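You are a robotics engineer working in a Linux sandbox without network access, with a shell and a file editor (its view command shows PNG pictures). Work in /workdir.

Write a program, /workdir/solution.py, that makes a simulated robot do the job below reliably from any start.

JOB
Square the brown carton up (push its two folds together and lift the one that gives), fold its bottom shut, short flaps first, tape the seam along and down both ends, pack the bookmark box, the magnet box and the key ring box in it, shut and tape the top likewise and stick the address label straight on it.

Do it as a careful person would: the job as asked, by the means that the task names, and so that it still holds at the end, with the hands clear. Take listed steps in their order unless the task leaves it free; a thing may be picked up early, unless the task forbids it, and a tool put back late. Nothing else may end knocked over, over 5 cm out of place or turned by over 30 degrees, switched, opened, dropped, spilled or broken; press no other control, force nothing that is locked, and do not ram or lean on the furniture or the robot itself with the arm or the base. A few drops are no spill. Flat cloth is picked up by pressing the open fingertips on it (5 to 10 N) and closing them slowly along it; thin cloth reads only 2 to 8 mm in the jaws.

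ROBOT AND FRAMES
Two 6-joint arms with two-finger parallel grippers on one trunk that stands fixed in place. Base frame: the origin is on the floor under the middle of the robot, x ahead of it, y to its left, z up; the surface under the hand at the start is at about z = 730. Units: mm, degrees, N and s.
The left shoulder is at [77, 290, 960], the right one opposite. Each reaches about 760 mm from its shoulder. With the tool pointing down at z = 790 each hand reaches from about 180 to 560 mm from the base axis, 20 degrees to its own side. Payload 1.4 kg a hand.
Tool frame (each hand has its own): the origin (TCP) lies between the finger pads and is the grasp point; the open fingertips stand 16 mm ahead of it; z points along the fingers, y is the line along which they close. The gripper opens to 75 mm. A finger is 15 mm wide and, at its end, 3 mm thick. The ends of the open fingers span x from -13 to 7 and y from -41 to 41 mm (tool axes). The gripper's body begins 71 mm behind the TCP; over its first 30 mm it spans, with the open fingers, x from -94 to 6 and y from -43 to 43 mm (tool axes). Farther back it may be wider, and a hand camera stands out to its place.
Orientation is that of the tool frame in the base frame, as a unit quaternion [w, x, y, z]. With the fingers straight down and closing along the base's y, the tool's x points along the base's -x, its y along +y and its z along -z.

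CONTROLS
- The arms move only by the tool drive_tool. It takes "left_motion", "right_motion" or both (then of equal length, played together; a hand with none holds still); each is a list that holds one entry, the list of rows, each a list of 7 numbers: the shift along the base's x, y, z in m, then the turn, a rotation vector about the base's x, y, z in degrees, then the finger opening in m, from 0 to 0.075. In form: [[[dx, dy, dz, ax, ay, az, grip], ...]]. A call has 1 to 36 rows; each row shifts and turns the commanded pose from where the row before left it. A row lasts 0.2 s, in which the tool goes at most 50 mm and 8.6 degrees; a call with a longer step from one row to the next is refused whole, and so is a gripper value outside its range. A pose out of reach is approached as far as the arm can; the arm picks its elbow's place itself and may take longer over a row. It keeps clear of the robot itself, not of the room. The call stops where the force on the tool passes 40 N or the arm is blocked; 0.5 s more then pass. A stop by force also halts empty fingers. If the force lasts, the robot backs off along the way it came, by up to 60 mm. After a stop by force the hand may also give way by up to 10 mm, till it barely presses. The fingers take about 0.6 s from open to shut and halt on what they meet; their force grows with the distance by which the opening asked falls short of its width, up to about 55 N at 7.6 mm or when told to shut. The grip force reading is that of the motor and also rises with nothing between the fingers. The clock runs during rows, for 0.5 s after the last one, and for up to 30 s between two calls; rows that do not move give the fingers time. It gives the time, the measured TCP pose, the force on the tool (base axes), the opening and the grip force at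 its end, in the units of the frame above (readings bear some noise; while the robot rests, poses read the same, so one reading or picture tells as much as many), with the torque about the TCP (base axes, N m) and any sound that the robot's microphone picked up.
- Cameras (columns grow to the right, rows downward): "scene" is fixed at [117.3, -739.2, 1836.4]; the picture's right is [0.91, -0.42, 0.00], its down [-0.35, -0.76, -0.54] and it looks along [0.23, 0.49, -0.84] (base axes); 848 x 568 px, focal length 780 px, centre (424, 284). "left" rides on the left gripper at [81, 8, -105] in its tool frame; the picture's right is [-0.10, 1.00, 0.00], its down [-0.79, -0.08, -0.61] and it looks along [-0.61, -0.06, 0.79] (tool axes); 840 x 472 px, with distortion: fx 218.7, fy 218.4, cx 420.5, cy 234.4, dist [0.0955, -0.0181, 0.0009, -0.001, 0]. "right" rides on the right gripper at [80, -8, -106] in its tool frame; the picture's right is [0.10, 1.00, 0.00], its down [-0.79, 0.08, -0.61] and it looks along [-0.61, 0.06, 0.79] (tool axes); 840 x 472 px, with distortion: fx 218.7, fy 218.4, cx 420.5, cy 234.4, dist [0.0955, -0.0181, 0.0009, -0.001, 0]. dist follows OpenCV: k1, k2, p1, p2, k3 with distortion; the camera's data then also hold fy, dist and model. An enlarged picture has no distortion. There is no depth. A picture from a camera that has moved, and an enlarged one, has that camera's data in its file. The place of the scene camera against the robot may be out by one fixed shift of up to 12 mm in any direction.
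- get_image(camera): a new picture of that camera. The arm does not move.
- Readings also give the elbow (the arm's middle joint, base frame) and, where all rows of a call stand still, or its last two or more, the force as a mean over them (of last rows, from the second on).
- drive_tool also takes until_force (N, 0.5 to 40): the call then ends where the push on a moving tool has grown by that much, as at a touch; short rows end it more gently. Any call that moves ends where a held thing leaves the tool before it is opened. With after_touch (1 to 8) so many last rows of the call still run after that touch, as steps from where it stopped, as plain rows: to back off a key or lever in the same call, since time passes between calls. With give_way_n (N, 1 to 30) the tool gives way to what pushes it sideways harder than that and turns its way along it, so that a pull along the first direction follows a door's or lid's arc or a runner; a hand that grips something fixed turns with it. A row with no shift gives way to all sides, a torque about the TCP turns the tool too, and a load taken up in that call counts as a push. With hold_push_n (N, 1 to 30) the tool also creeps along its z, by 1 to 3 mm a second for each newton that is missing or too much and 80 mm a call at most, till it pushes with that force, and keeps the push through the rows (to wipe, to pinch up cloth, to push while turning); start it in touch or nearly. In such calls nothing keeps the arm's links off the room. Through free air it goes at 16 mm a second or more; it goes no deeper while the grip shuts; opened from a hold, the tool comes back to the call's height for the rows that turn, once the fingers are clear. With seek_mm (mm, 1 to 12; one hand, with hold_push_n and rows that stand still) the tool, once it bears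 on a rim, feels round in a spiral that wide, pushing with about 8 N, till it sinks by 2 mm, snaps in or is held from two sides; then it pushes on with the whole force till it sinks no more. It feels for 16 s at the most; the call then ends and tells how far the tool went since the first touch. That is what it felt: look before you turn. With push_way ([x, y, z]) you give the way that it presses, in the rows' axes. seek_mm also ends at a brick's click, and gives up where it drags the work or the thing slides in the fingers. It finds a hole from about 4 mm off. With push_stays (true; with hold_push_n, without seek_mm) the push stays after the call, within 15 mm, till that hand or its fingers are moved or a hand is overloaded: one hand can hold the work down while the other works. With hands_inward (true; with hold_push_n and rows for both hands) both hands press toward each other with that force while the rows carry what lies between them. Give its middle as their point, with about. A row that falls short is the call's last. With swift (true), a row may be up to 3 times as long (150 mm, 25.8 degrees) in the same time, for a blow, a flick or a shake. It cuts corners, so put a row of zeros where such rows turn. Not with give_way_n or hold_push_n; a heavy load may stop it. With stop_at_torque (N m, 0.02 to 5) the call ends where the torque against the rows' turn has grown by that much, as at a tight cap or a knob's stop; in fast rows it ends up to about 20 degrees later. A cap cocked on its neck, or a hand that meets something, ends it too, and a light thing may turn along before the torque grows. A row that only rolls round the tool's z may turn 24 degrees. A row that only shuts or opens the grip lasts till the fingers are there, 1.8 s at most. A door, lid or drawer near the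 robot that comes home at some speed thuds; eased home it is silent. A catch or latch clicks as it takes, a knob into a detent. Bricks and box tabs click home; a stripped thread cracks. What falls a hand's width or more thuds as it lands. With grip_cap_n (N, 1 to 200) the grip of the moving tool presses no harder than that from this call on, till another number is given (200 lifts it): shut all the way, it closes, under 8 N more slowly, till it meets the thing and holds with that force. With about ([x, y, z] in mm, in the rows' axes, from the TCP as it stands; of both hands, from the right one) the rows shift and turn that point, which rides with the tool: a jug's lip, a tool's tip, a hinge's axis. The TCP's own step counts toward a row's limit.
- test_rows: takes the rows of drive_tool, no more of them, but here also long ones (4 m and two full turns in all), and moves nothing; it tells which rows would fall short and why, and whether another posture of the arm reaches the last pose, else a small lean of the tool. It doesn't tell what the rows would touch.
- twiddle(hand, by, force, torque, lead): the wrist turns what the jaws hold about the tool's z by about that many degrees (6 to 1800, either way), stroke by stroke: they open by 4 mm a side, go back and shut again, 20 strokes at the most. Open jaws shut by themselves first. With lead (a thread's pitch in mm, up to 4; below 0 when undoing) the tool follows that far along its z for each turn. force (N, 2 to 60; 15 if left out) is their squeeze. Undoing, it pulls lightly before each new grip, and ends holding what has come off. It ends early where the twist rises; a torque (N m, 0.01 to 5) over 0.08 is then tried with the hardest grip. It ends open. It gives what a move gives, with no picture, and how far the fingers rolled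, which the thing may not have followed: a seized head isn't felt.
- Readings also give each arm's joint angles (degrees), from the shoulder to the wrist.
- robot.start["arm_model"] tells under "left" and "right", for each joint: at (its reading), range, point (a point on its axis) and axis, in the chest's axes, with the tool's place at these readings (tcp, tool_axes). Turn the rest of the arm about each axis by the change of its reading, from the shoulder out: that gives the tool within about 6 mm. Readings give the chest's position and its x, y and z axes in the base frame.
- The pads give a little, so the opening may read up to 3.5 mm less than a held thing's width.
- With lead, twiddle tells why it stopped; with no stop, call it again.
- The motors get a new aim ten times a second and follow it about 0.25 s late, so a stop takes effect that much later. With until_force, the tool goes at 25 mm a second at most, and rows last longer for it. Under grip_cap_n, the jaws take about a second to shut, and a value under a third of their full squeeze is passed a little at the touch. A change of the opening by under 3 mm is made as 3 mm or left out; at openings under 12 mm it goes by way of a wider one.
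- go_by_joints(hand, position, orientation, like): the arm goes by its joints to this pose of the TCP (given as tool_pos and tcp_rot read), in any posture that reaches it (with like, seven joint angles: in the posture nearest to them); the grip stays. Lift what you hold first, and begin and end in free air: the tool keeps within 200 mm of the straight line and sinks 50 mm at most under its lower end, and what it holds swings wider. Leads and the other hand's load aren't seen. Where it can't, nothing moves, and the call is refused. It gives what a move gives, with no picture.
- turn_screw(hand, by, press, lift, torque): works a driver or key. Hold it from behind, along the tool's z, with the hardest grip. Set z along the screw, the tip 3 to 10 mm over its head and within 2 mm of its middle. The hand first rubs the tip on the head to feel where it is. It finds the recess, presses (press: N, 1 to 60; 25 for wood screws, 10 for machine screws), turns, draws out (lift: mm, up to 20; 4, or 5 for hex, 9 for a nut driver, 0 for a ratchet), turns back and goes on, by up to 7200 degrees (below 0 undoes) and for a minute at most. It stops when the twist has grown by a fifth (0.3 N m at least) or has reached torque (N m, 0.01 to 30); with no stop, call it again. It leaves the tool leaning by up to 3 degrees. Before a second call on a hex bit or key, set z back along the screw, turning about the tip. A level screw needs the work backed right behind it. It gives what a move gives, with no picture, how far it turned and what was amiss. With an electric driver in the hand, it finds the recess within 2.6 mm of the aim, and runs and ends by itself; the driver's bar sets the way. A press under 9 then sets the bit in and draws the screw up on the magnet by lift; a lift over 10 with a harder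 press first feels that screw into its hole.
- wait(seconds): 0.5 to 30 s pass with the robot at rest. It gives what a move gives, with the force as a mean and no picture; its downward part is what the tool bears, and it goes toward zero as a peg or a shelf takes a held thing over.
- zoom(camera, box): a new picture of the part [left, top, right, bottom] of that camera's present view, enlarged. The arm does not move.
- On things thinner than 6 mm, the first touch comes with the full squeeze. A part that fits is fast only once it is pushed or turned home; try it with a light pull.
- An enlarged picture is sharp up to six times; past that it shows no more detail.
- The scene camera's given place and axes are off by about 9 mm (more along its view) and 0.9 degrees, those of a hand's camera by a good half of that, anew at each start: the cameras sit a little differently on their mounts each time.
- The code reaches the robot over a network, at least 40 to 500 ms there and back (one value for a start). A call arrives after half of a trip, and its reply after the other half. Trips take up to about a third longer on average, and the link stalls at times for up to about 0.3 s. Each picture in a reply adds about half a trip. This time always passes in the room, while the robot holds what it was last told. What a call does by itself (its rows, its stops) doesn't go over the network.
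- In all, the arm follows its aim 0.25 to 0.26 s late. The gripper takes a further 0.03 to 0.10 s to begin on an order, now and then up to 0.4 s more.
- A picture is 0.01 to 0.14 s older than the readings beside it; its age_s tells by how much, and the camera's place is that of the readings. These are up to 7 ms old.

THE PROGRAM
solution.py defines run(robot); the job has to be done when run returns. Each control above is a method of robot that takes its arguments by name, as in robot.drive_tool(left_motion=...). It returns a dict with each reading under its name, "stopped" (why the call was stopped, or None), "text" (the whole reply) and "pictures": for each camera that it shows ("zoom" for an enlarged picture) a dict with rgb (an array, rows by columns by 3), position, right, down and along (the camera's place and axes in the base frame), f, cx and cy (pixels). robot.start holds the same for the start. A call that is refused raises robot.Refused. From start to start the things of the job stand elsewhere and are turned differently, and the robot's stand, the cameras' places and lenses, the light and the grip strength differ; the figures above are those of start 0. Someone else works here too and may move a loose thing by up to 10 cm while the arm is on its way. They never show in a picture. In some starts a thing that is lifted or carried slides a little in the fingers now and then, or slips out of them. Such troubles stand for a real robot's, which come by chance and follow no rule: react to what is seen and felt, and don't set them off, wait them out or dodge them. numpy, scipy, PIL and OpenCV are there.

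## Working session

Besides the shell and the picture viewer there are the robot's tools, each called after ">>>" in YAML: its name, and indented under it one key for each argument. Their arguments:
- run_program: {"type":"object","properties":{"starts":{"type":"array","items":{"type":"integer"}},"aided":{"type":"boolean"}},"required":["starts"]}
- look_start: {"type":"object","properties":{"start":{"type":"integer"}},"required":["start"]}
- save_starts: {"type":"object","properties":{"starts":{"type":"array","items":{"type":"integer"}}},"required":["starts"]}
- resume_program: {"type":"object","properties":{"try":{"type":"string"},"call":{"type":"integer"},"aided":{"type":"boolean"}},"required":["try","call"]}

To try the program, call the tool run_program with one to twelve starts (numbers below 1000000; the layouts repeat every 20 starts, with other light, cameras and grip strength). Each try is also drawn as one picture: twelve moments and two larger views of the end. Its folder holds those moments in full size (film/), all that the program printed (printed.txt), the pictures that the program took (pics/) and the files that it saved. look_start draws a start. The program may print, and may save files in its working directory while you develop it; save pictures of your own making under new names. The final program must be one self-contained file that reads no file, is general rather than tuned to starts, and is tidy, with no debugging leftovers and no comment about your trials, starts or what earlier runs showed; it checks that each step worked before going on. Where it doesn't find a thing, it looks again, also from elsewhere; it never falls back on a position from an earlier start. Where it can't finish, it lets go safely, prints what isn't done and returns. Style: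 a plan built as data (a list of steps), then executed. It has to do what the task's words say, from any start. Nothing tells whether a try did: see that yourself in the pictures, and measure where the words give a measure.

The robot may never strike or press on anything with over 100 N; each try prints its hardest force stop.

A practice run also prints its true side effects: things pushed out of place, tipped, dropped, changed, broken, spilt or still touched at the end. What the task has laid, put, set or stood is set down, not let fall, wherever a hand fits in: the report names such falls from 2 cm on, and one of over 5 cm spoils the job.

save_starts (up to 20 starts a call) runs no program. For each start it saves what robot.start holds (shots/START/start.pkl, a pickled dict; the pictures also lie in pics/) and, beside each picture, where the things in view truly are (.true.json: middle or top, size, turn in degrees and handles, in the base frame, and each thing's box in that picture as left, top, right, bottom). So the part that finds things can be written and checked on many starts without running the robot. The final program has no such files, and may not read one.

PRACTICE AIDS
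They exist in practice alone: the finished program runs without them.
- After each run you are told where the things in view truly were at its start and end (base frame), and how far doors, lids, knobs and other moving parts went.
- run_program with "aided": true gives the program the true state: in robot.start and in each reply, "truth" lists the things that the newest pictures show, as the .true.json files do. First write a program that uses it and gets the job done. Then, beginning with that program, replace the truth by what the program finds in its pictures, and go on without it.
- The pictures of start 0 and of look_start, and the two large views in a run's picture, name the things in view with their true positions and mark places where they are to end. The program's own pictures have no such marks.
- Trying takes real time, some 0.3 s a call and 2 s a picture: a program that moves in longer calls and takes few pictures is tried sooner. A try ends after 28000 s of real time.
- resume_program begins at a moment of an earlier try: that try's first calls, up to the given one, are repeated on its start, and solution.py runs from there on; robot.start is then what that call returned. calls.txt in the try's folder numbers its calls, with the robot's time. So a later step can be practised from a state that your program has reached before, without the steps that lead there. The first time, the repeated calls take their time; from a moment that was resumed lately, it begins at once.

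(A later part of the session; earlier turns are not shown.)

View /workdir/w/a.png

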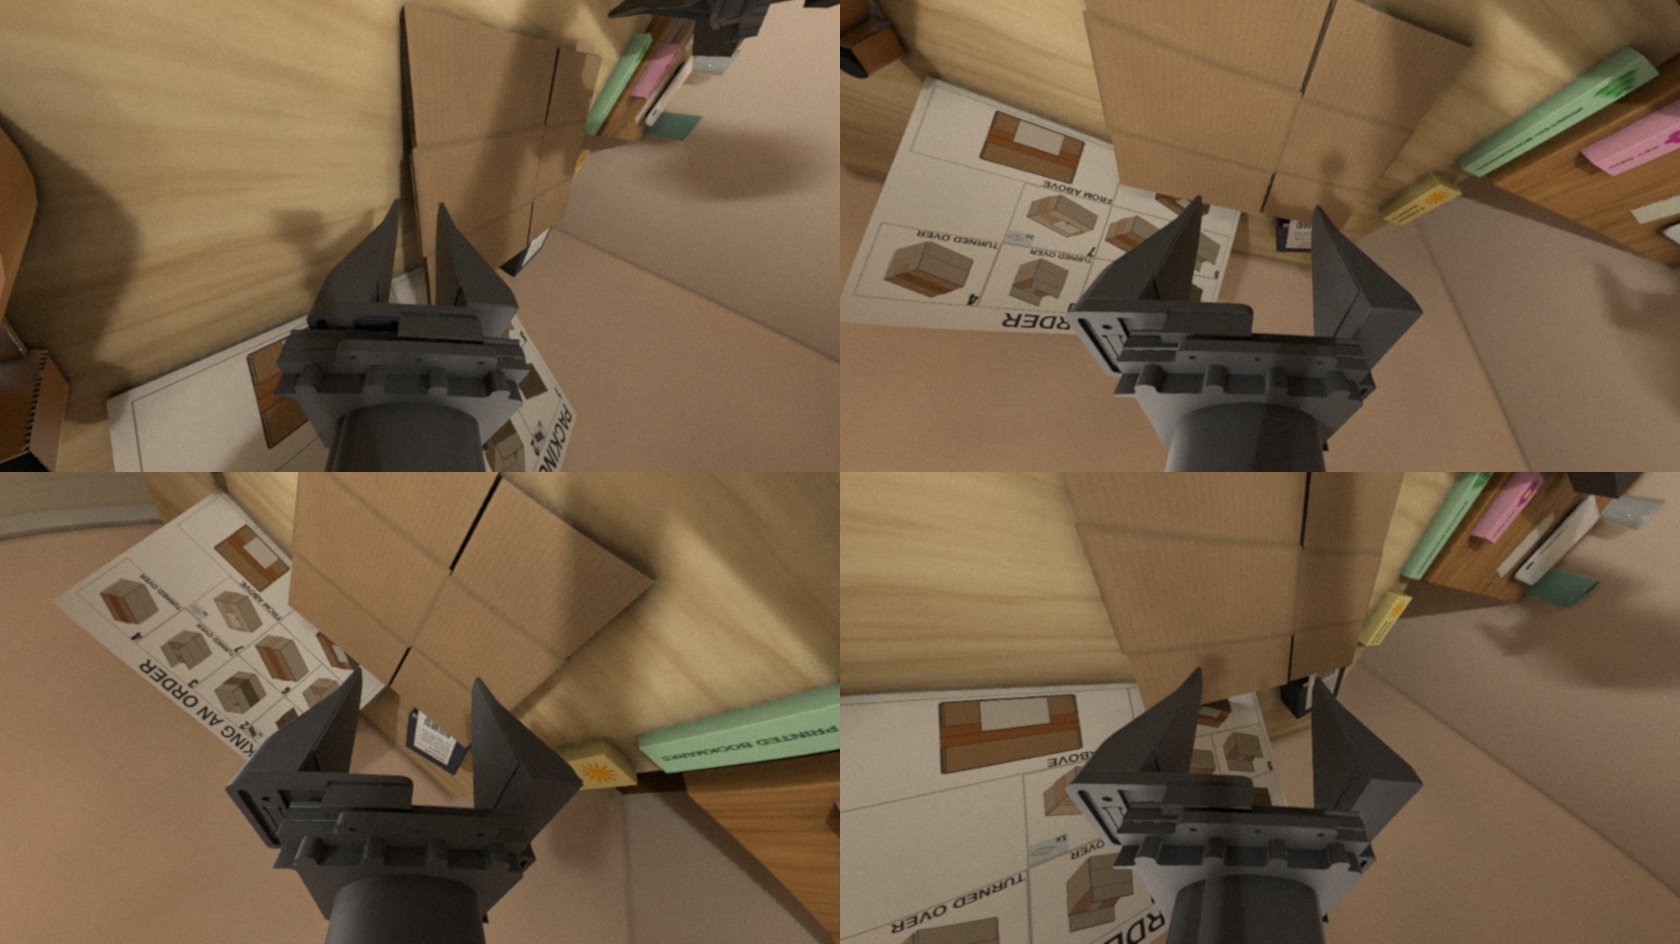

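```bash
cd /workdir/dev && grep -h "robot's body" ../runs/09*/log.txt ../runs/08[89]*/log.txt | grep "^#" | cut -c1-330 | head -8; python3 - <<'E'
from off import *
print=builtins.print
j=obj('091_start5','state03'); j.things.update(obj('091_start5','fit044')['things']); c=j.carton; print(c.centre,c.yaw,hold_tilt(j,c))
arm=j.rig[LEFT]
for t in (27,21,15,9):
    a=layer_hold(c,t).up(50); q,m=arm.solve(a); rd=balls(LEFT,chain(LEFT,q-arm.model.error(q)),0)[:-5]; g=(gaps(rd[:,:3],OWN_BODY)-rd[:,3]); i=np.unravel_index(g.argmin(),g.shape)
    print(t,a.point.round(),q.round(),round(m),g.min().round(1),i,rd[i[1]].round(),TOOL_BALLS,j.rig.ease(hold_moments(c,t),[CARTON]).round(1))
E
```

```text
#510 tip_over:2778/m R[308,-162,784] F[0,0,-1] g0 c[347,-55,881] w88 b:90,90,90,90 t:7,0,0,1 >> right hand out of reach, approached as far as the arm can: row 5 (row 5: the arm would meet the robot's body; short by 18.0 mm and 4.0 degrees)
#513 back_off:3045/m R[306,-162,784] F[0,0,0] g25  >> right hand out of reach, approached as far as the arm can: row 2 (row 2: the arm would meet the robot's body; short by 10.0 mm and 0.0 degrees)
#528 tip_over:2778/m R[309,-137,775] F[0,0,-1] g0 c[349,-44,881] w88 b:90,90,90,90 t:7,0,0,1 >> right hand out of reach, approached as far as the arm can: row 4 (row 4: the arm would meet the robot's body; short by 13.0 mm and 0.0 degrees)
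#531 back_off:3045/m R[308,-142,781] F[0,1,-1] g25  >> right hand out of reach, approached as far as the arm can: row 3 (row 3: the arm would meet the robot's body; short by 10.0 mm and 0.0 degrees)
#545 tip_over:2778/m R[309,-110,765] F[1,1,-1] g0 c[342,-38,881] w88 b:90,90,90,90 t:7,0,1,1 >> right hand out of reach, approached as far as the arm can: row 3 (row 3: the arm would meet the robot's body; short by 15.0 mm and 0.0 degrees)
#548 back_off:3045/m R[308,-112,765] F[-1,1,-1] g25  >> right hand out of reach, approached as far as the arm can: row 2 (row 2: the arm would meet the robot's body; short by 4.0 mm and 0.0 degrees)
#162 approach:1658/t L[252,-159,786] F[-1,4,0] g0  >> left hand out of reach, approached as far as the arm can: row 28 (row 28: the arm would meet the robot's body; short by 11.0 mm and 1.0 degrees)
#172 approach:1658/t L[251,-155,783] F[0,-3,0] g0  >> left hand out of reach, approached as far as the arm can: row 28 (row 28: the arm would meet the robot's body; short by 11.0 mm and 1.0 degrees)
[ 378.3 -245.5  742.9] -7.96117393634151 (9, np.float64(3.790050051151951))
27 [ 245. -162.  780.] [ 79.  62.  59.  51. 115. -20.] 38 -11.0 (np.int64(0), np.int64(66)) [ 163. -193.  866.   17.] 80 -24.2
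21 [ 245. -162.  780.] [ 78.  64.  53.  56. 109. -22.] 32 -1.3 (np.int64(0), np.int64(60)) [ 165. -241.  875.   17.] 80 -15.5
15 [ 245. -162.  780.] [ 76.  66.  46.  62. 103. -23.] 26 8.2 (np.int64(0), np.int64(60)) [ 174. -242.  881.   17.] 80 -6.1
9 [ 245. -162.  780.] [ 74.  71.  36.  70.  97. -24.] 18 18.3 (np.int64(0), np.int64(60)) [ 184. -243.  887.   17.] 80 3.8
```

```bash
cd /workdir/dev && ./T 091_start4 3 | grep -v "prise\|drag" | cut -c1-150 | head -60; python3 - <<'E'
from off import *
print=builtins.print
j=obj('091_start4','state04'); 
for sh in (64,75,90):
    up=Carton(vec(0,0,0),np.eye(3),sh).resting(); print(sh,[[round(carton_ease(j,[over_shorts(p),short_pinch(p)],[p],-50)) for p in (up.placed(vec(x,y,0),35) for x in (320,340,360,380,400))] for y in (-60,-90,-120,-150)])
print(j.carton)
E
sed -n 1,110p ../fin/i_fold.py
```

```text
== 3 square the carton up
  see carton p37 m0.71/3008 [364,-285,738] y-12 err[2,2,2]~2 sh3 fl[0,0,0,0] 
  see carton p39 m0.67/2640 [389,-191,738] y-13 err[1,1,2]~2 sh3 fl[0,0,0,0] 
  see carton p41 m0.77/2528 [386,-191,738] y-13 err[-2,1,2]~2 sh3 fl[0,0,0,0] 
  see carton p43 m0.62/2656 [400,-177,743] y-15 err[-4,-16,9]~5 sh7 fl[0,0,0,0] REJECTED
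  see carton p44 m0.66/1760 [402,-167,744] y-16 err[-3,-6,11]~5 sh8 fl[0,0,0,0] REJECTED
  see carton p44 m0.93/1792 [405,-156,740] y-16 err[0,5,5]~3 sh5 fl[0,0,0,0] 
  see carton p46 m0.78/2528 [404,-159,738] y-15 err[-1,2,2]~2 sh3 fl[0,0,0,0] 
  see carton p48 m0.79/2704 [413,-158,738] y-15 err[-1,2,2]~3 sh3 fl[0,0,0,0] 
  see carton p50 m0.79/2608 [414,-158,738] y-15 err[-1,2,2]~3 sh3 fl[0,0,0,0] 
  see carton p52 m0.77/2512 [398,-169,738] y-12 err[-1,1,2]~2 sh3 fl[0,0,0,0] 
  see carton p54 m0.77/2544 [397,-169,738] y-12 err[-2,1,3]~2 sh4 fl[0,0,0,0] 
  see carton p56 m0.77/2880 [411,-167,738] y-11 err[-1,1,2]~2 sh3 fl[0,0,0,0] 
  see carton p58 m0.69/2512 [411,-166,738] y-11 err[-1,2,2]~2 sh3 fl[0,0,0,0] 
  see carton p60 m0.74/2624 [399,-168,738] y-13 err[-2,3,2]~2 sh3 fl[0,0,0,0] 
  see carton p62 m0.77/2512 [398,-169,738] y-13 err[-2,2,3]~2 sh4 fl[0,0,0,0] 
  see carton p64 m0.73/2704 [408,-162,739] y-15 err[-2,-4,3]~2 sh4 fl[0,0,0,0] 
  see carton p66 m0.73/2368 [409,-159,738] y-16 err[-1,-1,3]~3 sh4 fl[0,0,0,0] 
#253 push_folds/m L[452,38,744] F[-1,0,0] g0 R[353,-349,746] F[-2,0,1] g27 
#256 push_folds/f L[451,37,737] F[-2,2,4] g0  >>  4: the force on the tool changed by as much as was asked
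#257 push_folds/m L[449,38,735] F[-2,-1,3] g0 
#258 push_folds/m R[361,-317,743] F[-1,-3,1] g26 c[406,-154,740] w2 b:-1,0,1,0 t:0,0,0,-0 >>  10: the force on the tool changed by as much as was aske
#259 brace/m L[448,38,736] F[0,0,0] g0 c[406,-154,742] w2 b:-1,0,1,0 t:0,0,0,-0 >>  1: the held thing left the tool
#260 push_folds/m R[360,-317,746] F[-6,-11,3] g24 d[4,3,0] c[406,-154,742] w2 b:-1,0,1,0
#261 push_folds/m R[361,-312,775] F[-2,-5,-1] g27 c[406,-152,758] w2 b:-1,0,1,0
#262 push_folds/m R[361,-304,804] F[-5,-9,2] g27 d[10,14,10] c[404,-148,774] w2 b:-1,0,1,0
#263 push_folds/m R[357,-292,831] F[-9,-17,6] g27 d[19,23,12] c[402,-142,788] w2 b:-1,0,1,0
#264 push_folds/m R[354,-343,751] F[-1,1,1] g27 c[403,-180,746] w2 b:-1,0,1,0
PRINT Trying to square the carton up: the carton's folds do not give.
#265 free_hands:3066 
#266 back_off/m L[426,66,819] F[0,0,-1] g25 
#267 back_off/m R[346,-374,836] F[0,0,-1] g52 c[404,-182,737] w2 b:-1,0,1,0
  see carton p67 m0.82/1632 [404,-175,739] y-18 err[0,6,3]~3 sh4 fl[0,0,0,0] 
  see carton p69 m0.71/2496 [403,-176,739] y-18 err[0,5,3]~3 sh4 fl[0,0,0,0] 
  see carton p71 m0.75/2544 [399,-175,738] y-11 err[-1,0,2]~2 sh3 fl[0,0,0,0] 
  see carton p73 m0.79/2560 [399,-174,739] y-11 err[-1,1,3]~2 sh4 fl[0,0,0,0] 
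#299 brace/m L[295,-83,731] F[-3,2,19] g0 d[-11,-1,-13] 
#302 brace/m L[292,-83,729] F[-1,0,15] g0 d[-8,-1,-11] 
  see carton p75 m0.69/2800 [416,-160,739] y-14 err[0,-1,3]~5 sh4 fl[0,0,0,0] 
  see carton p77 m0.80/2576 [416,-158,739] y-15 err[0,1,3]~2 sh4 fl[0,0,0,0] 
  see carton p79 m0.61/2688 [404,-165,738] y-12 err[4,2,2]~2 sh3 fl[0,0,0,0] REJECTED
  see carton p80 m0.78/1744 [399,-164,738] y-12 err[0,3,2]~2 sh3 fl[0,0,0,0] 
  see carton p82 m0.72/2528 [400,-165,739] y-11 err[1,1,3]~2 sh4 fl[0,0,0,0] 
  see carton p84 m0.75/2720 [409,-157,738] y-14 err[0,2,2]~2 sh3 fl[0,0,0,0] 
  see carton p86 m0.84/2576 [408,-157,738] y-14 err[-1,2,2]~2 sh3 fl[0,0,0,0] 
  see carton p88 m0.77/2576 [399,-169,738] y-11 err[-1,0,2]~2 sh3 fl[0,0,0,0] 
  see carton p90 m0.81/2544 [398,-168,738] y-12 err[-1,1,3]~2 sh4 fl[0,0,0,0] 
  see carton p92 m0.71/2576 [406,-161,739] y-15 err[-1,-3,4]~3 sh4 fl[0,0,0,0] 
  see carton p94 m0.81/2544 [406,-156,738] y-14 err[-1,1,2]~2 sh3 fl[0,0,0,0] 
  see carton p96 m0.83/2352 [412,-155,749] y-16 err[-1,2,3]~2 sh11 fl[0,0,0,0] 
  see carton p98 m0.82/2000 [415,-158,748] y-17 err[1,0,3]~4 sh11 fl[0,0,0,0] 
#396 push_folds/m L[459,36,747] F[0,1,0] g0 R[356,-345,763] F[-1,0,0] g25 
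#399 push_folds/f L[460,34,746] F[0,-1,2] g0  >>  2: the force on the tool changed by as much as was asked
#400 push_folds/m L[459,35,745] F[0,-1,2] g0 
#401 push_folds/m R[362,-320,758] F[0,0,0] g25 c[412,-155,747] w10 b:0,0,0,-1 t:1,0,0,-0 >>  9: the force on the tool changed by as much as was asked
#402 brace/m L[458,36,744] F[-8,5,11] g0 d[-3,5,-7] c[412,-155,748] w10 b:0,0,0,-1
#403 push_folds/m R[364,-318,759] F[-1,-4,0] g26 
#404 push_folds/m R[364,-309,788] F[-2,-5,0] g26 c[412,-151,762] w21 b:0,0,0,-1
#405 push_folds/m R[367,-294,818] F[-3,-5,1] g26 c[414,-144,778] w33 b:0,0,0,-1
#406 push_folds/m R[373,-273,845] F[-4,-8,5] g26 d[8,6,6] c[417,-132,791] w46 b:0,0,0,-1
64 [[15, 35, 55, 63, 57], [15, 35, 41, 33, 30], [15, 33, 24, 7, 1], [15, 21, 24, 5, -9]]
75 [[18, 26, 33, 39, 45], [10, 17, 23, 29, 34], [-200, 5, 10, 15, 15], [-206, -204, -202, -201, -201]]
90 [[-204, -202, -200, 4, 8], [-208, -206, -205, -203, -202], [-213, -212, -211, -210, -210], [-222, -222, -223, -211, -212]]
Carton(centre=array([ 420.3, -119.6,  813.4]), rotation=array([[ 0. ,  0.3, -0.9],
       [-0. ,  0.9,  0.3],
       [ 1. ,  0. ,  0. ]]), shear=np.float64(90.68228245589704), flaps=(0.0, 0.0, 0.0, 0.0), under=0.0, taped=False)


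# ---------------------------------------------------------------- folding the flaps

SHEAR_PEAK, SHORT_PEAK = 140, 137  # card springs back: so far are the walls and the short flaps bent


def short_pinch(carton, lift=0.0, grip=0.0):
    """Both hands on the short flaps of the upright carton."""
    return {hand: Aim(carton.on_flap(hand, 0, 58, 10 * SIDE[hand]) + lift * UP, leaning(carton.yaw + carton.shear - 90, 30), grip)
            for hand in HANDS}


def over_shorts(carton):
    return {hand: replace(aim.back(50), rotation=ry(-8) @ aim.rotation) for hand, aim in short_pinch(carton, 15, 75.0).items()}


def short_push(carton, angle, lift, up=0):
    """The fingers of both hands on the short flaps. At first their slanting edges bear down too, which steadies the carton."""
    tilt, lean = np.interp(angle, (0, 22, 45), (8, 19, 30)), np.interp(angle, (22, 60), (20, 12))
    return {hand: tip_at(carton.on_flap(hand, angle, 60, -6 * SIDE[hand], lift) + up * UP,
                         rz(carton.yaw) @ ry(-lean) @ leaning(-90 * SIDE[hand], tilt)) for hand in HANDS}


def bent(carton, shear):
    """The carton at another shear, turned so that both hands have an easy reach."""
    return replace(carton, shear=shear).placed(carton.centre, carton.yaw - 0.6 * (shear - 90))


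def folding_ease(job, carton, floor):
    moments = [over_shorts(carton), short_pinch(carton), short_push(carton, 0, 40, 45), short_push(carton, 0, 40), short_push(carton, SHORT_PEAK, 3)]
    if carton.under < 45:
        moments.append(short_pinch(bent(carton, SHEAR_PEAK), 8))
    return carton_ease(job, moments, [carton], floor)


def folding_place(job):
    square = replace(job.carton, shear=90.0)
    spots = nearest_first(both_ways(20, 3), both_ways(25, 3), both_ways(8, 1))
    return choose((square.placed(vec(380 + x, -80 + y, 0), yaw) for x, y, yaw in spots),
                  lambda place, floor: folding_ease(job, place, floor), "fold the short flaps", enough=20)


def carry(job, target, peak=None):
    """Takes the upright carton to the target by its short flaps, on the way bending it to a peak shear."""
    rig = job.rig
    job.approach(CARTON, over_shorts(job.carton), ["shear", *SIDES])
    rig.settle(*HANDS)
    rig.move(short_pinch(job.carton, 0, 75.0), speed=15)
    rig.grip(HANDS, 0.0)
    way = [job.carton, *between(job.carton, target, 2)]
    if peak:
        way += [bent(target, shear) for shear in (90 + (peak - 90) * share for share in (0.5, 1, 0.5))] + [target]
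    rig.move(*(short_pinch(place, 8) for place in way), speed=15)
    rig.move(short_pinch(target), speed=5)
    job.carton = target
    rig.grip(HANDS, 70.0)
    rig.move(over_shorts(target), loose=True)
    if not job.glance(CARTON, HANDS, SIDES, {"shear": 18}):
        job.find(CARTON, LEFT, SIDES, {"shear": 30})


def set_square(job):
    """Sets the upright carton before the robot, bending it until it stays square."""
    peak = SHEAR_PEAK
    for _ in range(3):
        carry(job, folding_place(job), peak)
        if abs(job.carton.shear - 90) < 5:
            return
        peak = SHEAR_PEAK if job.carton.shear < 90 else 165 - job.carton.shear
    raise Trouble("the carton does not stay square")


def fold_shorts(job):
    """Folds both short flaps in, so far that they stay nearly flat."""
    rig, job.sealed = job.rig, False
    if abs(job.carton.shear - 90) > 8:
        set_square(job)
    job.approach(CARTON, short_push(job.carton, 0, 40, 45), ["shear", *SIDES])
    carton = job.carton
    rig.settle(*HANDS)
    rig.move(short_push(carton, 0, 40), short_push(carton, 0, 20))
    rig.move(*(short_push(carton, angle, 3) for angle in (10, 22, 35)), speed=8, loose=True)
    job.carton = carton.folded(left=35, right=35)
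    if not job.glance(CARTON, HANDS, ["shear", *SIDES]) or abs(job.carton.shear - 90) > 12:
        rig.move(short_push(carton, 0, 40), short_push(carton, 0, 40, 45), loose=True)
        job.carton = carton
        raise Trouble("the carton gives way instead of its flaps")
    rig.move(*(short_push(carton, angle, 3) for angle in np.linspace(45, SHORT_PEAK, 9)), speed=8, loose=True)
    rig.move(short_push(carton, 90, 5), short_push(carton, 70, 5), short_push(carton, 70, 5, 75), speed=10, loose=True)
    job.carton = carton.folded(left=72, right=72)
    if not job.glance(CARTON, HANDS, ["shear", *SIDES]):
        job.find(CARTON, LEFT, ["shear", "far", "near"], {"left": 72, "right": 72})
    if min(map(job.carton.flap, HANDS)) < 55:
        raise Trouble("the short flaps have not stayed in")


def long_pinch(carton, side, angle, grip=0.0, lift=0.0):
    """The left hand on the left end of a long flap; on the far one it lies low, to pass beside the near one."""
    sign, tilt = (1, 76 if carton.under < 45 else 70) if side == "far" else (-1, 58)
    return Aim(carton.on_flap(side, angle, 58, 88 * sign, lift), carton.rotation @ ry(-sign * angle) @ leaning(-90, tilt), grip)


def far_peak(carton):
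    """How far the left hand can take the far flap."""
    return 70 if carton.under < 45 else 62


def shorts_hold(carton, up=0):
    """The open right hand with a fingertip on each short flap."""
```

```bash
cd /workdir/dev && ./T 091_start4 3 | grep -v "prise\|drag" | cut -c1-150 | sed -n '61,82p'; ./T 091_start3 3 | grep  "push_folds" | cut -c1-150 | sed -n '11,28p'
```

```text
#407 push_folds/m R[380,-250,865] F[-4,-6,3] g27 d[8,4,6] c[421,-121,801] w58 b:0,0,0,-1
#408 push_folds/m R[388,-220,881] F[-2,-2,2] g27 c[426,-104,810] w71 b:0,0,0,-1
#409 push_folds/m R[396,-189,889] F[0,-1,2] g26 c[430,-86,814] w85 b:0,0,0,-1 t:5,0,0,-0 >>  4: the held thing left the tool
#410 brace/m L[458,36,743] F[-9,3,12] g0 d[-3,5,-7] 
#411 push_folds/m R[401,-191,890] F[-2,-1,1] g25 c[432,-88,814] w85 b:0,0,0,-1
#412 push_folds/m R[399,-191,885] F[-3,-1,15] g26 d[1,-16,-19] c[432,-88,814] w86 b:0,0,0,-1
#413 push_folds/m L[458,44,747] F[0,-1,0] g0 
#414 push_folds/m L[442,157,911] F[1,-1,0] g0 
#415 push_folds/m R[405,-164,883] F[-3,-3,12] g26 d[4,-14,-17] c[434,-80,812] w102 b:0,0,0,-1
#416 push_folds/m R[416,-146,866] F[-2,0,3] g25 c[438,-81,804] w123 b:0,0,0,-1
#417 push_folds/m R[418,-132,850] F[-4,-10,9] g25 d[7,7,-1] c[437,-80,800] w135 b:0,0,0,-1
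#418 push_folds/m R[414,-133,850] F[-2,-4,7] g25 d[16,26,-20] c[435,-80,800] w135 b:0,0,0,-1 t:5,0,0,-1 >>  4: the force on the tool passed its limit 
PRINT Trying to square the carton up:  4: the force on the tool passed its limit at 48 N (the readings are from after the stop).
#419 free_hands:3066 
#420 back_off/m L[422,187,992] F[1,-1,-1] g25 c[435,-80,800] w135 b:0,0,0,-1
#421 back_off/m R[411,-157,936] F[0,0,-1] g25 c[422,-120,814] w90 b:0,0,0,-1
  see carton p99 m0.75/1280 [421,-112,813] y-19 err[0,8,-1]~3 sh87 fl[0,0,0,0] REJECTED
  see carton p100 m0.80/2560 [421,-121,813] y-19 err[0,0,0]~1 sh90 fl[0,0,0,0] 
  see carton p101 m0.88/1184 [420,-120,813] y-19 err[-1,2,0]~1 sh91 fl[0,0,0,0] 
== 3 done call 431 cpu 58
#181 push_folds/m R[422,-250,889] F[2,-3,4] g26 c[420,-142,814] w87 b:0,0,0,1
#182 push_folds/m R[422,-249,885] F[1,-3,18] g27 d[-9,-19,-18] c[420,-140,815] w88 b:0,0,0,1
#183 push_folds/m L[407,-16,732] F[1,-2,0] g0 c[420,-140,814] w88 b:0,0,0,1
#184 push_folds/m L[389,96,897] F[-1,-1,0] g0 
#185 push_folds/m R[420,-217,883] F[2,0,14] g27 d[-8,-20,-16] c[420,-122,812] w101 b:0,0,0,1
#186 push_folds/m R[419,-185,877] F[0,0,1] g26 c[418,-102,808] w112 b:0,0,0,1 t:0,0,0,0 >>  4: the held thing left the tool
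#187 push_folds/m R[419,-192,876] F[2,3,11] g27 d[-6,-15,-14] c[418,-104,808] w110 b:0,0,0,1
#188 push_folds/m R[414,-174,859] F[0,2,5] g26 c[415,-101,799] w125 b:0,0,0,1
#189 push_folds/m R[412,-163,840] F[-2,-9,17] g26 d[1,0,-9] c[416,-101,790] w135 b:0,0,0,1
#190 push_folds/m R[412,-184,852] F[1,1,3] g26 c[416,-114,795] w130 b:0,0,0,1
#191 push_folds/m R[412,-217,868] F[0,1,4] g26 c[416,-134,803] w119 b:0,0,0,1
#192 push_folds/m R[412,-252,881] F[-2,3,8] g27 d[1,-13,-11] c[416,-152,810] w106 b:0,0,0,1
#193 push_folds/m R[411,-277,885] F[0,2,13] g27 d[2,-18,-17] c[416,-164,813] w97 b:0,0,0,1
#194 push_folds/m R[411,-334,881] F[0,-2,7] g26 d[2,-7,-9] c[416,-195,810] w75 b:0,0,0,1
#195 push_folds/m L[388,93,936] F[0,0,0] g0 R[415,-347,926] F[1,1,-2] g26 c[416,-198,810] w73 b:0,0,0,1
```

```bash
cd /workdir/dev && python3 - <<'E'
from ed import sub
sub('b','''        stop = self.send({hand: track})
        if stop:
            raise (Blocked if "the other arm" in stop else Trouble)(stop.split(";")[0])
''','''        shutting = len(track) // 2 * (goal.grip < arm.gap() - 25)  # the robot checks a call with the fingers as they are
        for part in filter(None, (track[:shutting], track[shutting:])):
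            stop = self.send({hand: part})
            if stop:
                raise (Blocked if "the other arm" in stop else Trouble)(stop.split(";")[0])
''')
sub('h','''    """The same hand just beside the flat carton, from where it hooks the right fold."""
    return fold_push(carton, tilt, FLAT_SHEAR, (-25, -14, 0))''','''    """The same hand just beside the flat carton, from where it hooks the right fold near the end that is held down."""
    return fold_push(carton, tilt, FLAT_SHEAR, (-80, -11, 0))''')
sub('h','''    rig.move(*({LEFT: holder.moved(turn @ shift)} for shift in ((0, 0, 7), (22, 0, 7), (24, 0, 0))), speed=4, loose=True)
''','''    for height in (7, 4):
        rig.move(*({LEFT: holder.moved(turn @ shift)} for shift in ((0, 0, height), (22, 0, height), (24, 0, 0))), speed=4, loose=True)
        if rig[LEFT].here().point[2] < holder.point[2] + 6.5:
            break
        rig.move(*({LEFT: holder.moved(turn @ shift)} for shift in ((22, 0, 14), (-3, 0, 14), (0, 0, 0))), speed=6, loose=True)
    else:
        raise Trouble("the fingertips do not get between the carton's layers")
''')
sub('h','''    rig.move(*({RIGHT: lifter.moved(turn @ (swung(shear) + (-3, 10, 0)))} for shear in range(0, 36, 5)), speed=6, loose=True)
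    rig.move(*({RIGHT: lifter.moved(turn @ (swung(shear) + (-3, 5, 0)))} for shear in range(30, 9, -5)), speed=8, loose=True)
''','''    rig.move(*({RIGHT: lifter.moved(turn @ (swung(shear) + (-3, 10, 0)))} for shear in range(0, 36, 5)), speed=6, loose=True)
    rig.move(*({RIGHT: lifter.moved(turn @ (swung(shear) + (-3, 5, 0)))} for shear in range(30, 9, -5)), speed=8, loose=True)
''')
sub('h','''        for shear, press in ((100, 10), (111, 8), (122, 6), (OVER_SHEAR, 6), (120, 6), (105, 8), (88, 9), (75, 8)):
            rig.move({RIGHT: fold(shear, (0, 5, 0), press)}, speed=8, loose=True)
''','''        for shear, press in ((100, 10), (111, 8), (121, 6), (OVER_SHEAR, 6), (118, 6), (105, 8), (88, 9), (75, 8)):
            if shear < 90 or job.space(carton.sheared(shear), CARTON, overhang=90) > 10:
                rig.move({RIGHT: fold(shear, (0, 5, 0), press)}, speed=8, loose=True)
''')
sub('h','OVER_SHEAR = 133','OVER_SHEAR = 130')
sub('h','''job.things["table"].overhang(tips) - 10, job.space(carton, CARTON))
''','''job.things["table"].overhang(tips) - 10, job.space(carton, CARTON),
                job.space(carton.sheared(112), CARTON) - 10)
''')
sub('h','''            prise(job)
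        push_folds(job)
''','''            prise(job)
        else:
            raise Trouble("the carton's creases have not loosened")
        push_folds(job)
''')
sub('h','''        place = upright.placed(vec(380 + x, -90 + y, 0), 35)
''','''        place = upright.placed(vec(380 + x, -90 + y, 0), 35 - 0.8 * max(shear - 68, 0))
''')
sub('i','''    if carton.under < 45:
        moments.append(short_pinch(bent(carton, SHEAR_PEAK), 8))
    return carton_ease(job, moments, [carton], floor)
''','''    places = [carton] + [bent(carton, SHEAR_PEAK)] * (carton.under < 45)
    return carton_ease(job, moments + [short_pinch(place, 8) for place in places[1:]], places, floor)
''')
E
cat ../fin/k_turn.py ../fin/l_pack.py ../fin/m_label.py
```

```text
# ---------------------------------------------------------------- turning the carton over

def best_tool(job, usual, moments, floor=-math.inf, enough=12):
    """Of the tool orientations round a usual heading, tilt and roll: the one that suits the moments, and the margin."""
    tools = (leaning(*np.add(usual, change)) for change in nearest_first(both_ways(20, 2), both_ways(10, 1), both_ways(30, 1)))
    return best(tools, lambda tool, low: job.rig.ease(moments(tool), [CARTON], max(low, floor)), enough)


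def steering_tip(carton, hand, tool, off=0, along=70):
    """The fingertips on a long wall: off its middle they turn the carton to the left."""
    return tip_at(carton.at(SIDE[hand] * (86.4 + off), SIDE[hand] * along, 15), tool)


def steering_tools(job, target, floor=-math.inf):
    def moments(hand, tool):
        return [{hand: steering_tip(job.carton, hand, tool, 25).up(60)},
                *({hand: steering_tip(place, hand, tool, 0, along), "at": place} for place, along in
                  ((job.carton, 70), (turned, 70), (turned, 0), (target, 0)))]
    turned = job.carton.placed(job.carton.centre, target.yaw)
    return {hand: best_tool(job, usual, partial(moments, hand), floor) for hand, usual in ((LEFT, (-100, 50, -150)), (RIGHT, (80, 40, 150)))}


def steer(job, target):
    """Turns the upright carton between two fingertips, then slides it between them."""
    rig, tools = job.rig, steering_tools(job, target)

    def tips(place, off=0, up=0, along=70):
        return {hand: steering_tip(place, hand, tools[hand][0], off, along).up(up) for hand in HANDS}

    job.approach(CARTON, tips(job.carton, 25, 60))
    rig.move(tips(job.carton, 25))
    rig.settle(*HANDS)
    turned = job.carton.placed(job.carton.centre, target.yaw)
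    rig.move(*(tips(place) for place in [job.carton, *between(job.carton, turned, 4)]), speed=8)
    rig.move(tips(turned, 14), tips(turned, 14, 0, 0), speed=15)
    rig.move(tips(turned, -7, 0, 0), tips(target, -7, 0, 0), tips(target, 4, 0, 0), speed=8)
    job.carton = target
    rig.move(tips(target, 25, 0, 0), tips(target, 25, 60, 0))
    if not job.glance(CARTON, HANDS, spans={"x": 21, "y": 21, "yaw": 12}):
        job.find(CARTON, RIGHT)


def tipped(carton, angle):
    """The carton, standing on its flaps, tipped about the lower edge of the near one."""
    rotation = carton.rotation @ ry(-angle)
    return replace(carton, centre=carton.at(-83.4, 0, -131) + rotation @ (83.4, 0, 131), rotation=rotation)


def lying(carton):
    """The carton once it has been tipped onto its near wall, with its open end as the one to be worked on."""
    return Carton(tipped(carton, 90).centre, rz(carton.yaw + 180) @ ry(-90), under=90.0).resting()


def tipping_push(carton, tool, angle, off=0):
    return tip_at(tipped(carton, angle).at(86.4 + off, 0, 37), tool)


def foot_stop(carton, tool, off=0):
    return tip_at(carton.at(-88.4 - off, 0, -123), tool)


def receiver(carton, angle, back=0):
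    """The right fingers under the upper edge of the near wall."""
    rotation = sideways(carton.yaw - 15, np.interp(angle, (70, 85), (15, 30)), 1)
    point = tipped(carton, angle).at(-83.4, 0, 53) + (22 - back) * rotation[:, 2] - 6 * UP
    return tip_at(at_height(point, max(point[2], TABLE_Z + 7)), rotation)


def tipping_tools(job, carton, floor=-math.inf):
    def pushes(tool):
        return [{LEFT: tipping_push(carton, tool, angle), "at": tipped(carton, angle)} for angle in (0, 20, 40)]

    def stops(tool):
        return [{RIGHT: foot_stop(carton, tool), "at": tipped(carton, 20)}, {RIGHT: foot_stop(carton, tool, 40).up(60)}]

    return {LEFT: best_tool(job, (-80, 50, -90), pushes, floor), RIGHT: best_tool(job, (60, 60, 90), stops, floor)}


def packing_stands(carton):
    spots = nearest_first(both_ways(20, 2), both_ways(20, 2), both_ways(10, 1))
    upright = Carton(vec(0, 0, 0), np.eye(3), under=carton.under).resting()
    return [upright.placed(vec(400 + x, -200 + y, 0), yaw - 165) for x, y, yaw in spots]


def second_raisings(job, carton, count=12):
    stands = [stand for stand in packing_stands(carton) if job.space(stand, CARTON) > 25][:count]
    pinches = nearest_first((-30, 0, -60), (30, 45, 15), (20, 28, 35))
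    return (raising(carton, stand, along, skew, dip, -1) for stand in stands for along, skew, dip in pinches)


def turning_ease(job, carton, floor):
    moments = [{RIGHT: receiver(carton, angle, back)} for angle, back in ((44, 40), (44, 0), (70, 0), (85, 0), (85, 45))]
    least = carton_ease(job, moments, [tipped(carton, angle) for angle in (0, 45, 90)], floor)
    for tools in (tipping_tools, steering_tools):
        if least > floor:
            least = min(least, *(margin for _, margin in tools(job, carton, floor).values()))
    if least > floor:
        ways = second_raisings(job, lying(carton), 1)
        least = min(least, best(ways, lambda way, low: raising_ease(job, way, max(low, floor)), least)[1])
    return least


def set_sideways(job):
    """Turns the carton until it can be tipped to the right."""
    job.find(CARTON, RIGHT)
    spots = nearest_first(both_ways(15, 2), both_ways(20, 2), both_ways(6, 1))
    target = choose((job.carton.placed(vec(400 + x, -50 + y, 0), 78 + yaw) for x, y, yaw in spots),
                    partial(turning_ease, job), "turn the carton over", enough=10, least=-2)
    for _ in range(3):
        if abs(wrap(job.carton.yaw - target.yaw)) < 7 and norm(job.carton.centre - target.centre) < 25:
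            return
        steer(job, target)


def tip_over(job):
    """Tips the carton with the left hand and lowers it onto its side with the right."""
    rig = job.rig
    (push_tool, _), (stop_tool, _) = tipping_tools(job, job.carton).values()
    job.approach(CARTON, {LEFT: tipping_push(job.carton, push_tool, 0, 25), RIGHT: foot_stop(job.carton, stop_tool, 40).up(60)})
    carton = job.carton
    push, stop = partial(tipping_push, carton, push_tool), partial(foot_stop, carton, stop_tool)
    rig.move({LEFT: push(0, 20), RIGHT: stop(20).up(6)})
    rig.settle(*HANDS)
    rig.move({RIGHT: stop()}, speed=8)
    rig.move(*({LEFT: push(angle)} for angle in range(0, 21, 5)), speed=6)
    rig.move({RIGHT: stop(20).back(70)}, {RIGHT: receiver(carton, 44, 40)})
    rig.settle(RIGHT)
    rig.move({RIGHT: receiver(carton, 44)}, speed=15)
    rig.move(*({LEFT: push(angle)} for angle in range(25, 41, 5)), speed=6)
    rig.move({LEFT: push(40, 30)})
    rig.move(*({RIGHT: receiver(carton, angle)} for angle in range(50, 86, 5)), speed=8)
    rig.move({RIGHT: receiver(carton, 85, 45)}, speed=5)
    job.carton = lying(carton)
    rig.move({RIGHT: rig[RIGHT].aim.up(100)})
    job.find(CARTON, LEFT, SIDES, {"x": 21, "y": 21, "yaw": 12})


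def stand_on_bottom(job):
    if not job.carton.upright:
        raise_carton(job, LEFT, partial(second_raisings, job))
        job.carton = job.carton.turned_about()
    job.park(LEFT)
    job.find(CARTON, RIGHT, SIDES, {"x": 21, "y": 21, "yaw": 12})


# ---------------------------------------------------------------- packing

Berth = namedtuple("Berth", "across along end lean")
Berth.__doc__ = """A box's place on the carton's floor, the end of the carton that the fingers point to, and
their lean across it, which keeps the wrist off the far flap."""
BERTHS = {"bookmark box": Berth(-33, 0, 1, 0), "magnet box": Berth(38, -45, -1, 14), "key ring box": Berth(38, 58, 1, 14)}
CARTON_FLOOR = -47


def packing_grasp(name):
    """The box is held off its middle, so that the gripper stays in the middle of the carton."""
    berth = BERTHS[name]
    return Grasp(15, 22 - berth.along * berth.end, 0, 0, BOXES[name][0][2] - 23)


def berthed(carton, name, up=0):
    """A box in its berth; or, leaning, above it and nearer the carton's middle."""
    berth, size = BERTHS[name], BOXES[name][0]
    across, lean = berth.across * np.interp(up, (40, 100), (1, 0.5)), berth.lean * (up > 0)
    height = CARTON_FLOOR + size[2] / 2 + size[1] / 2 * abs(cos_sin(lean)[1]) + up
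    return Box(carton.at(across, berth.along, height), carton.rotation @ ry(-lean) @ rz(90 * berth.end), size)


def lies_in(carton, box):
    across, along, height = (box.centre - carton.centre) @ carton.rotation
    return abs(across) < 75 and abs(along) < 105 and height < 35


def facing_right_hand(box):
    """The box, seen so that its x points away from the right shoulder."""
    return box.placed(box.centre, wrap(box.yaw, heading(box.centre - SHOULDER[RIGHT]), 180))


def handing_ease(job, name, box, floor):
    box = facing_right_hand(box)
    least = grasp_ease(job, RIGHT, name, box, packing_grasp(name), floor)
    return min(least, job.rig.ease([{RIGHT: box_aim(box, packing_grasp(name)).up(130)}], [name], floor))


def hand_over(job, name):
    """Has the left hand lay a box where the right hand can take it, unless it lies there."""
    if handing_ease(job, name, job.things[name], 8) > 8:
        return
    spots = nearest_first(both_ways(25, 3), both_ways(20, 3), (0, 25, 50))
    places = (job.things[name].laid(job.things["table"], vec(350 + x, y, 0), yaw) for x, y, yaw in spots)
    places = list(itertools.islice((place for place in places if job.space(place, name) > 22 and handing_ease(job, name, place, 14) > 14), 12))
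    move, margin = best_move(job, LEFT, name, [place.placed(place.centre, place.yaw + flip) for place in places for flip in (0, 180)])
    if margin < 2:
        raise Trouble(f"the {name} can't be taken where it lies")
    move_box(job, LEFT, name, *move)


def lower_into_carton(job, name):
    """Takes the box that the right hand holds down into its berth, lets go of it and comes out again."""
    rig, arm = job.rig, job.rig[RIGHT]

    def over(up, grip=0.0):
        return {RIGHT: held.aim_for(berthed(job.carton, name, up), grip)}

    held = arm.cargo
    job.approach(CARTON, over(200), SIDES)
    job.sight_load(RIGHT, [RIGHT], ("pitch", "turn"))
    held = arm.cargo
    rig.move(over(200))
    rig.settle(RIGHT)
    if not rig.move(over(100), over(40), speed=5, touch=8):
        rig.settle(RIGHT)
        rig.move(over(3), speed=4, touch=6)
    height = arm.here().tcp[2] - over(1)[RIGHT].tcp[2]
    way_out = [up for up in (40, 100, 190) if up > height] or [200]
    if height > 36:
        rig.move(*map(over, way_out), speed=14)
        raise Trouble(f"something stopped the {name} on its way into the carton")
    job.leave(RIGHT, berthed(job.carton, name))
    opening = held.size[1] + 9
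    rig.grip([RIGHT], opening)
    rig.move(*(over(up, opening) for up in way_out), speed=14, loose=True)


def pack(job, name):
    if not lies_in(job.carton, job.things[name]):
        hand_over(job, name)
        job.park(LEFT)
        job.things[name] = facing_right_hand(job.things[name])
        pick_box(job, RIGHT, name, packing_grasp(name))
        lower_into_carton(job, name)
    if not job.glance(name, [RIGHT], ["z", "pitch"], {"x": 14, "y": 14}):
        job.find(name, RIGHT)
    if not lies_in(job.carton, job.things[name]):
        raise Trouble(f"the {name} is not in the carton")
    del job.things[name]


def bring_before(job):
    """Sets the packed carton before the robot."""
    carry(job, folding_place(job))


# ---------------------------------------------------------------- the label

LABEL_PINCH = vec(-3, 0, 16)  # in the tool frame
LABEL_ACROSS = 38  # from the seam to the label's middle
Hold = namedtuple("Hold", "skew dip side")


def label_pinch(feeder, hold, depth):
    """The left fingers above and below the label's free end, so deep over it."""
    rotation = sideways(feeder.yaw + hold.skew, hold.dip, hold.side)
    point = feeder.at(20 - LABEL_HALF[0], 0, 0) + (depth - 20) * rz(feeder.yaw + hold.skew)[:, 0]
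    return tip_at(point, rotation, 26.0, LABEL_PINCH)


def label_lay(carton, hold, along, up):
    rotation = sideways(carton.yaw - 90 + hold.skew, hold.dip + 5, hold.side)
    return tip_at(carton.at(LABEL_ACROSS, along, 52.7 + up), rotation, 0.0, LABEL_PINCH)


def dab(carton, tool, along, up=0, across=0):
    return tip_at(carton.at(LABEL_ACROSS + across, along, 52.7 + up), tool)


def dabbing_tool(job, hold, floor=-math.inf):
    def moments(tool):
        return [{RIGHT: dab(job.carton, tool, -60, 70)}, {RIGHT: dab(job.carton, tool, 42, 0, 20)},
                {RIGHT: dab(job.carton, tool, -15), LEFT: label_lay(job.carton, hold, 37, 8)}]
    return best_tool(job, (job.carton.yaw + 30, 25, -30), moments, floor)


def peeling(feeder, hold):
    aim = label_pinch(feeder, hold, 20).gripping(0.0)
    return [aim.moved(feeder.rotation @ (-back, 0, up)) for back, up in ((20, 5), (60, 15), (100, 35), (125, 70))]


def label_hold(job, floor=-math.inf):
    """The way of holding the label that suits both the feeder and the carton, and the margin."""
    feeder, carton = job.things[FEEDER], job.carton

    def score(hold, low):
        taking = [label_pinch(feeder, hold, -35), label_pinch(feeder, hold, 20), *peeling(feeder, hold)]
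        least = job.rig.ease([{LEFT: aim} for aim in taking], [FEEDER], max(low, floor))
        if least > max(low, floor):
            laying = [label_lay(carton, hold, along, up) for along, up in ((28, 85), (37, 8), (82, 8), (150, 50))]
            least = min(least, 4 + job.rig.ease([{LEFT: aim, "at": carton} for aim in laying], [CARTON]))
        return least

    return best((Hold(*values) for values in nearest_first(both_ways(12, 3), (15, 22), (1, -1))), score, 12)


def make_way(job):
    """Slides the shut carton to where the label can be fetched and stuck on, unless it stands there."""
    job.find(FEEDER, LEFT)
    job.find(CARTON, RIGHT)

    def score(place, floor):
        if job.space(place, CARTON) < min(15, job.space(job.carton, CARTON)) or not slide_way(job, place):
            return -5
        with job.supposing(CARTON, place):
            hold, least = label_hold(job, floor)
            return min(least, dabbing_tool(job, hold, floor)[1]) if least > floor else least

    for _ in range(3):
        if score(job.carton, 5) > 5:
            return
        moves = nearest_first(both_ways(25, 3), range(0, -200, -25), both_ways(12, 3))
        drag(job, choose((job.carton.placed(job.carton.centre + (x, y, 0), job.carton.yaw + yaw) for x, y, yaw in moves),
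                         score, "fetch the label", enough=11.9))


def take_label(job):
    rig = job.rig
    job.park(RIGHT)
    hold = label_hold(job)[0]
    job.approach(FEEDER, {LEFT: label_pinch(job.things[FEEDER], hold, -35).up(25)})
    feeder = job.things[FEEDER]
    rig.move({LEFT: label_pinch(feeder, hold, -25)})
    rig.settle(LEFT)
    rig.move({LEFT: label_pinch(feeder, hold, 20)}, speed=10)
    rig.settle(LEFT)
    rig.grip([LEFT], 0.0)
    rig.move(*({LEFT: aim} for aim in peeling(feeder, hold)), speed=8)
    rig[LEFT].cargo = Label(vec(-3, 0, 16) + (0, 0, 37), np.column_stack([UP, (1, 0, 0), (0, 1, 0)]))
    return hold


def stick_label(job):
    rig = job.rig
    make_way(job)
    hold = take_label(job)
    tool = dabbing_tool(job, hold)[0]
    job.approach(CARTON, {LEFT: label_lay(job.carton, hold, 28, 85), RIGHT: dab(job.carton, tool, -60, 70)})
    carton = job.carton
    finger = partial(dab, carton, tool)
    for along, up in ((28, 55), (34, 30), (37, 8)):
        rig.move({LEFT: label_lay(carton, hold, along, up)}, speed=6)
        rig.settle(LEFT)
    rig.move({RIGHT: finger(-40, 25)})
    rig.settle(RIGHT)
    for along in (-40, -15):
        rig.move({RIGHT: finger(along, 12)}, {RIGHT: finger(along).pushing(-7 * UP)}, speed=4)
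    rig[LEFT].cargo = None
    rig.grip([LEFT], 14.0)
    rig.move({LEFT: label_lay(carton, hold, 82, 8).gripping(14.0)}, speed=5, loose=True)
    rig.move({LEFT: label_lay(carton, hold, 150, 50).gripping(14.0), RIGHT: finger(-15, 14)})
    for along, across in ((15, 0), (42, -20), (42, 20), (-42, 20), (-42, -20)):
        over = {RIGHT: finger(along, 14, across)}
        rig.move(over, speed=15)
        rig.move({RIGHT: finger(along, 0, across).pushing(-6 * UP)}, over, speed=5)
    rig.move({RIGHT: finger(-40, 80)})
    job.park(*HANDS)
```

```bash
cd /workdir/dev && ./bld stop=5
```

```text
(no output)
```

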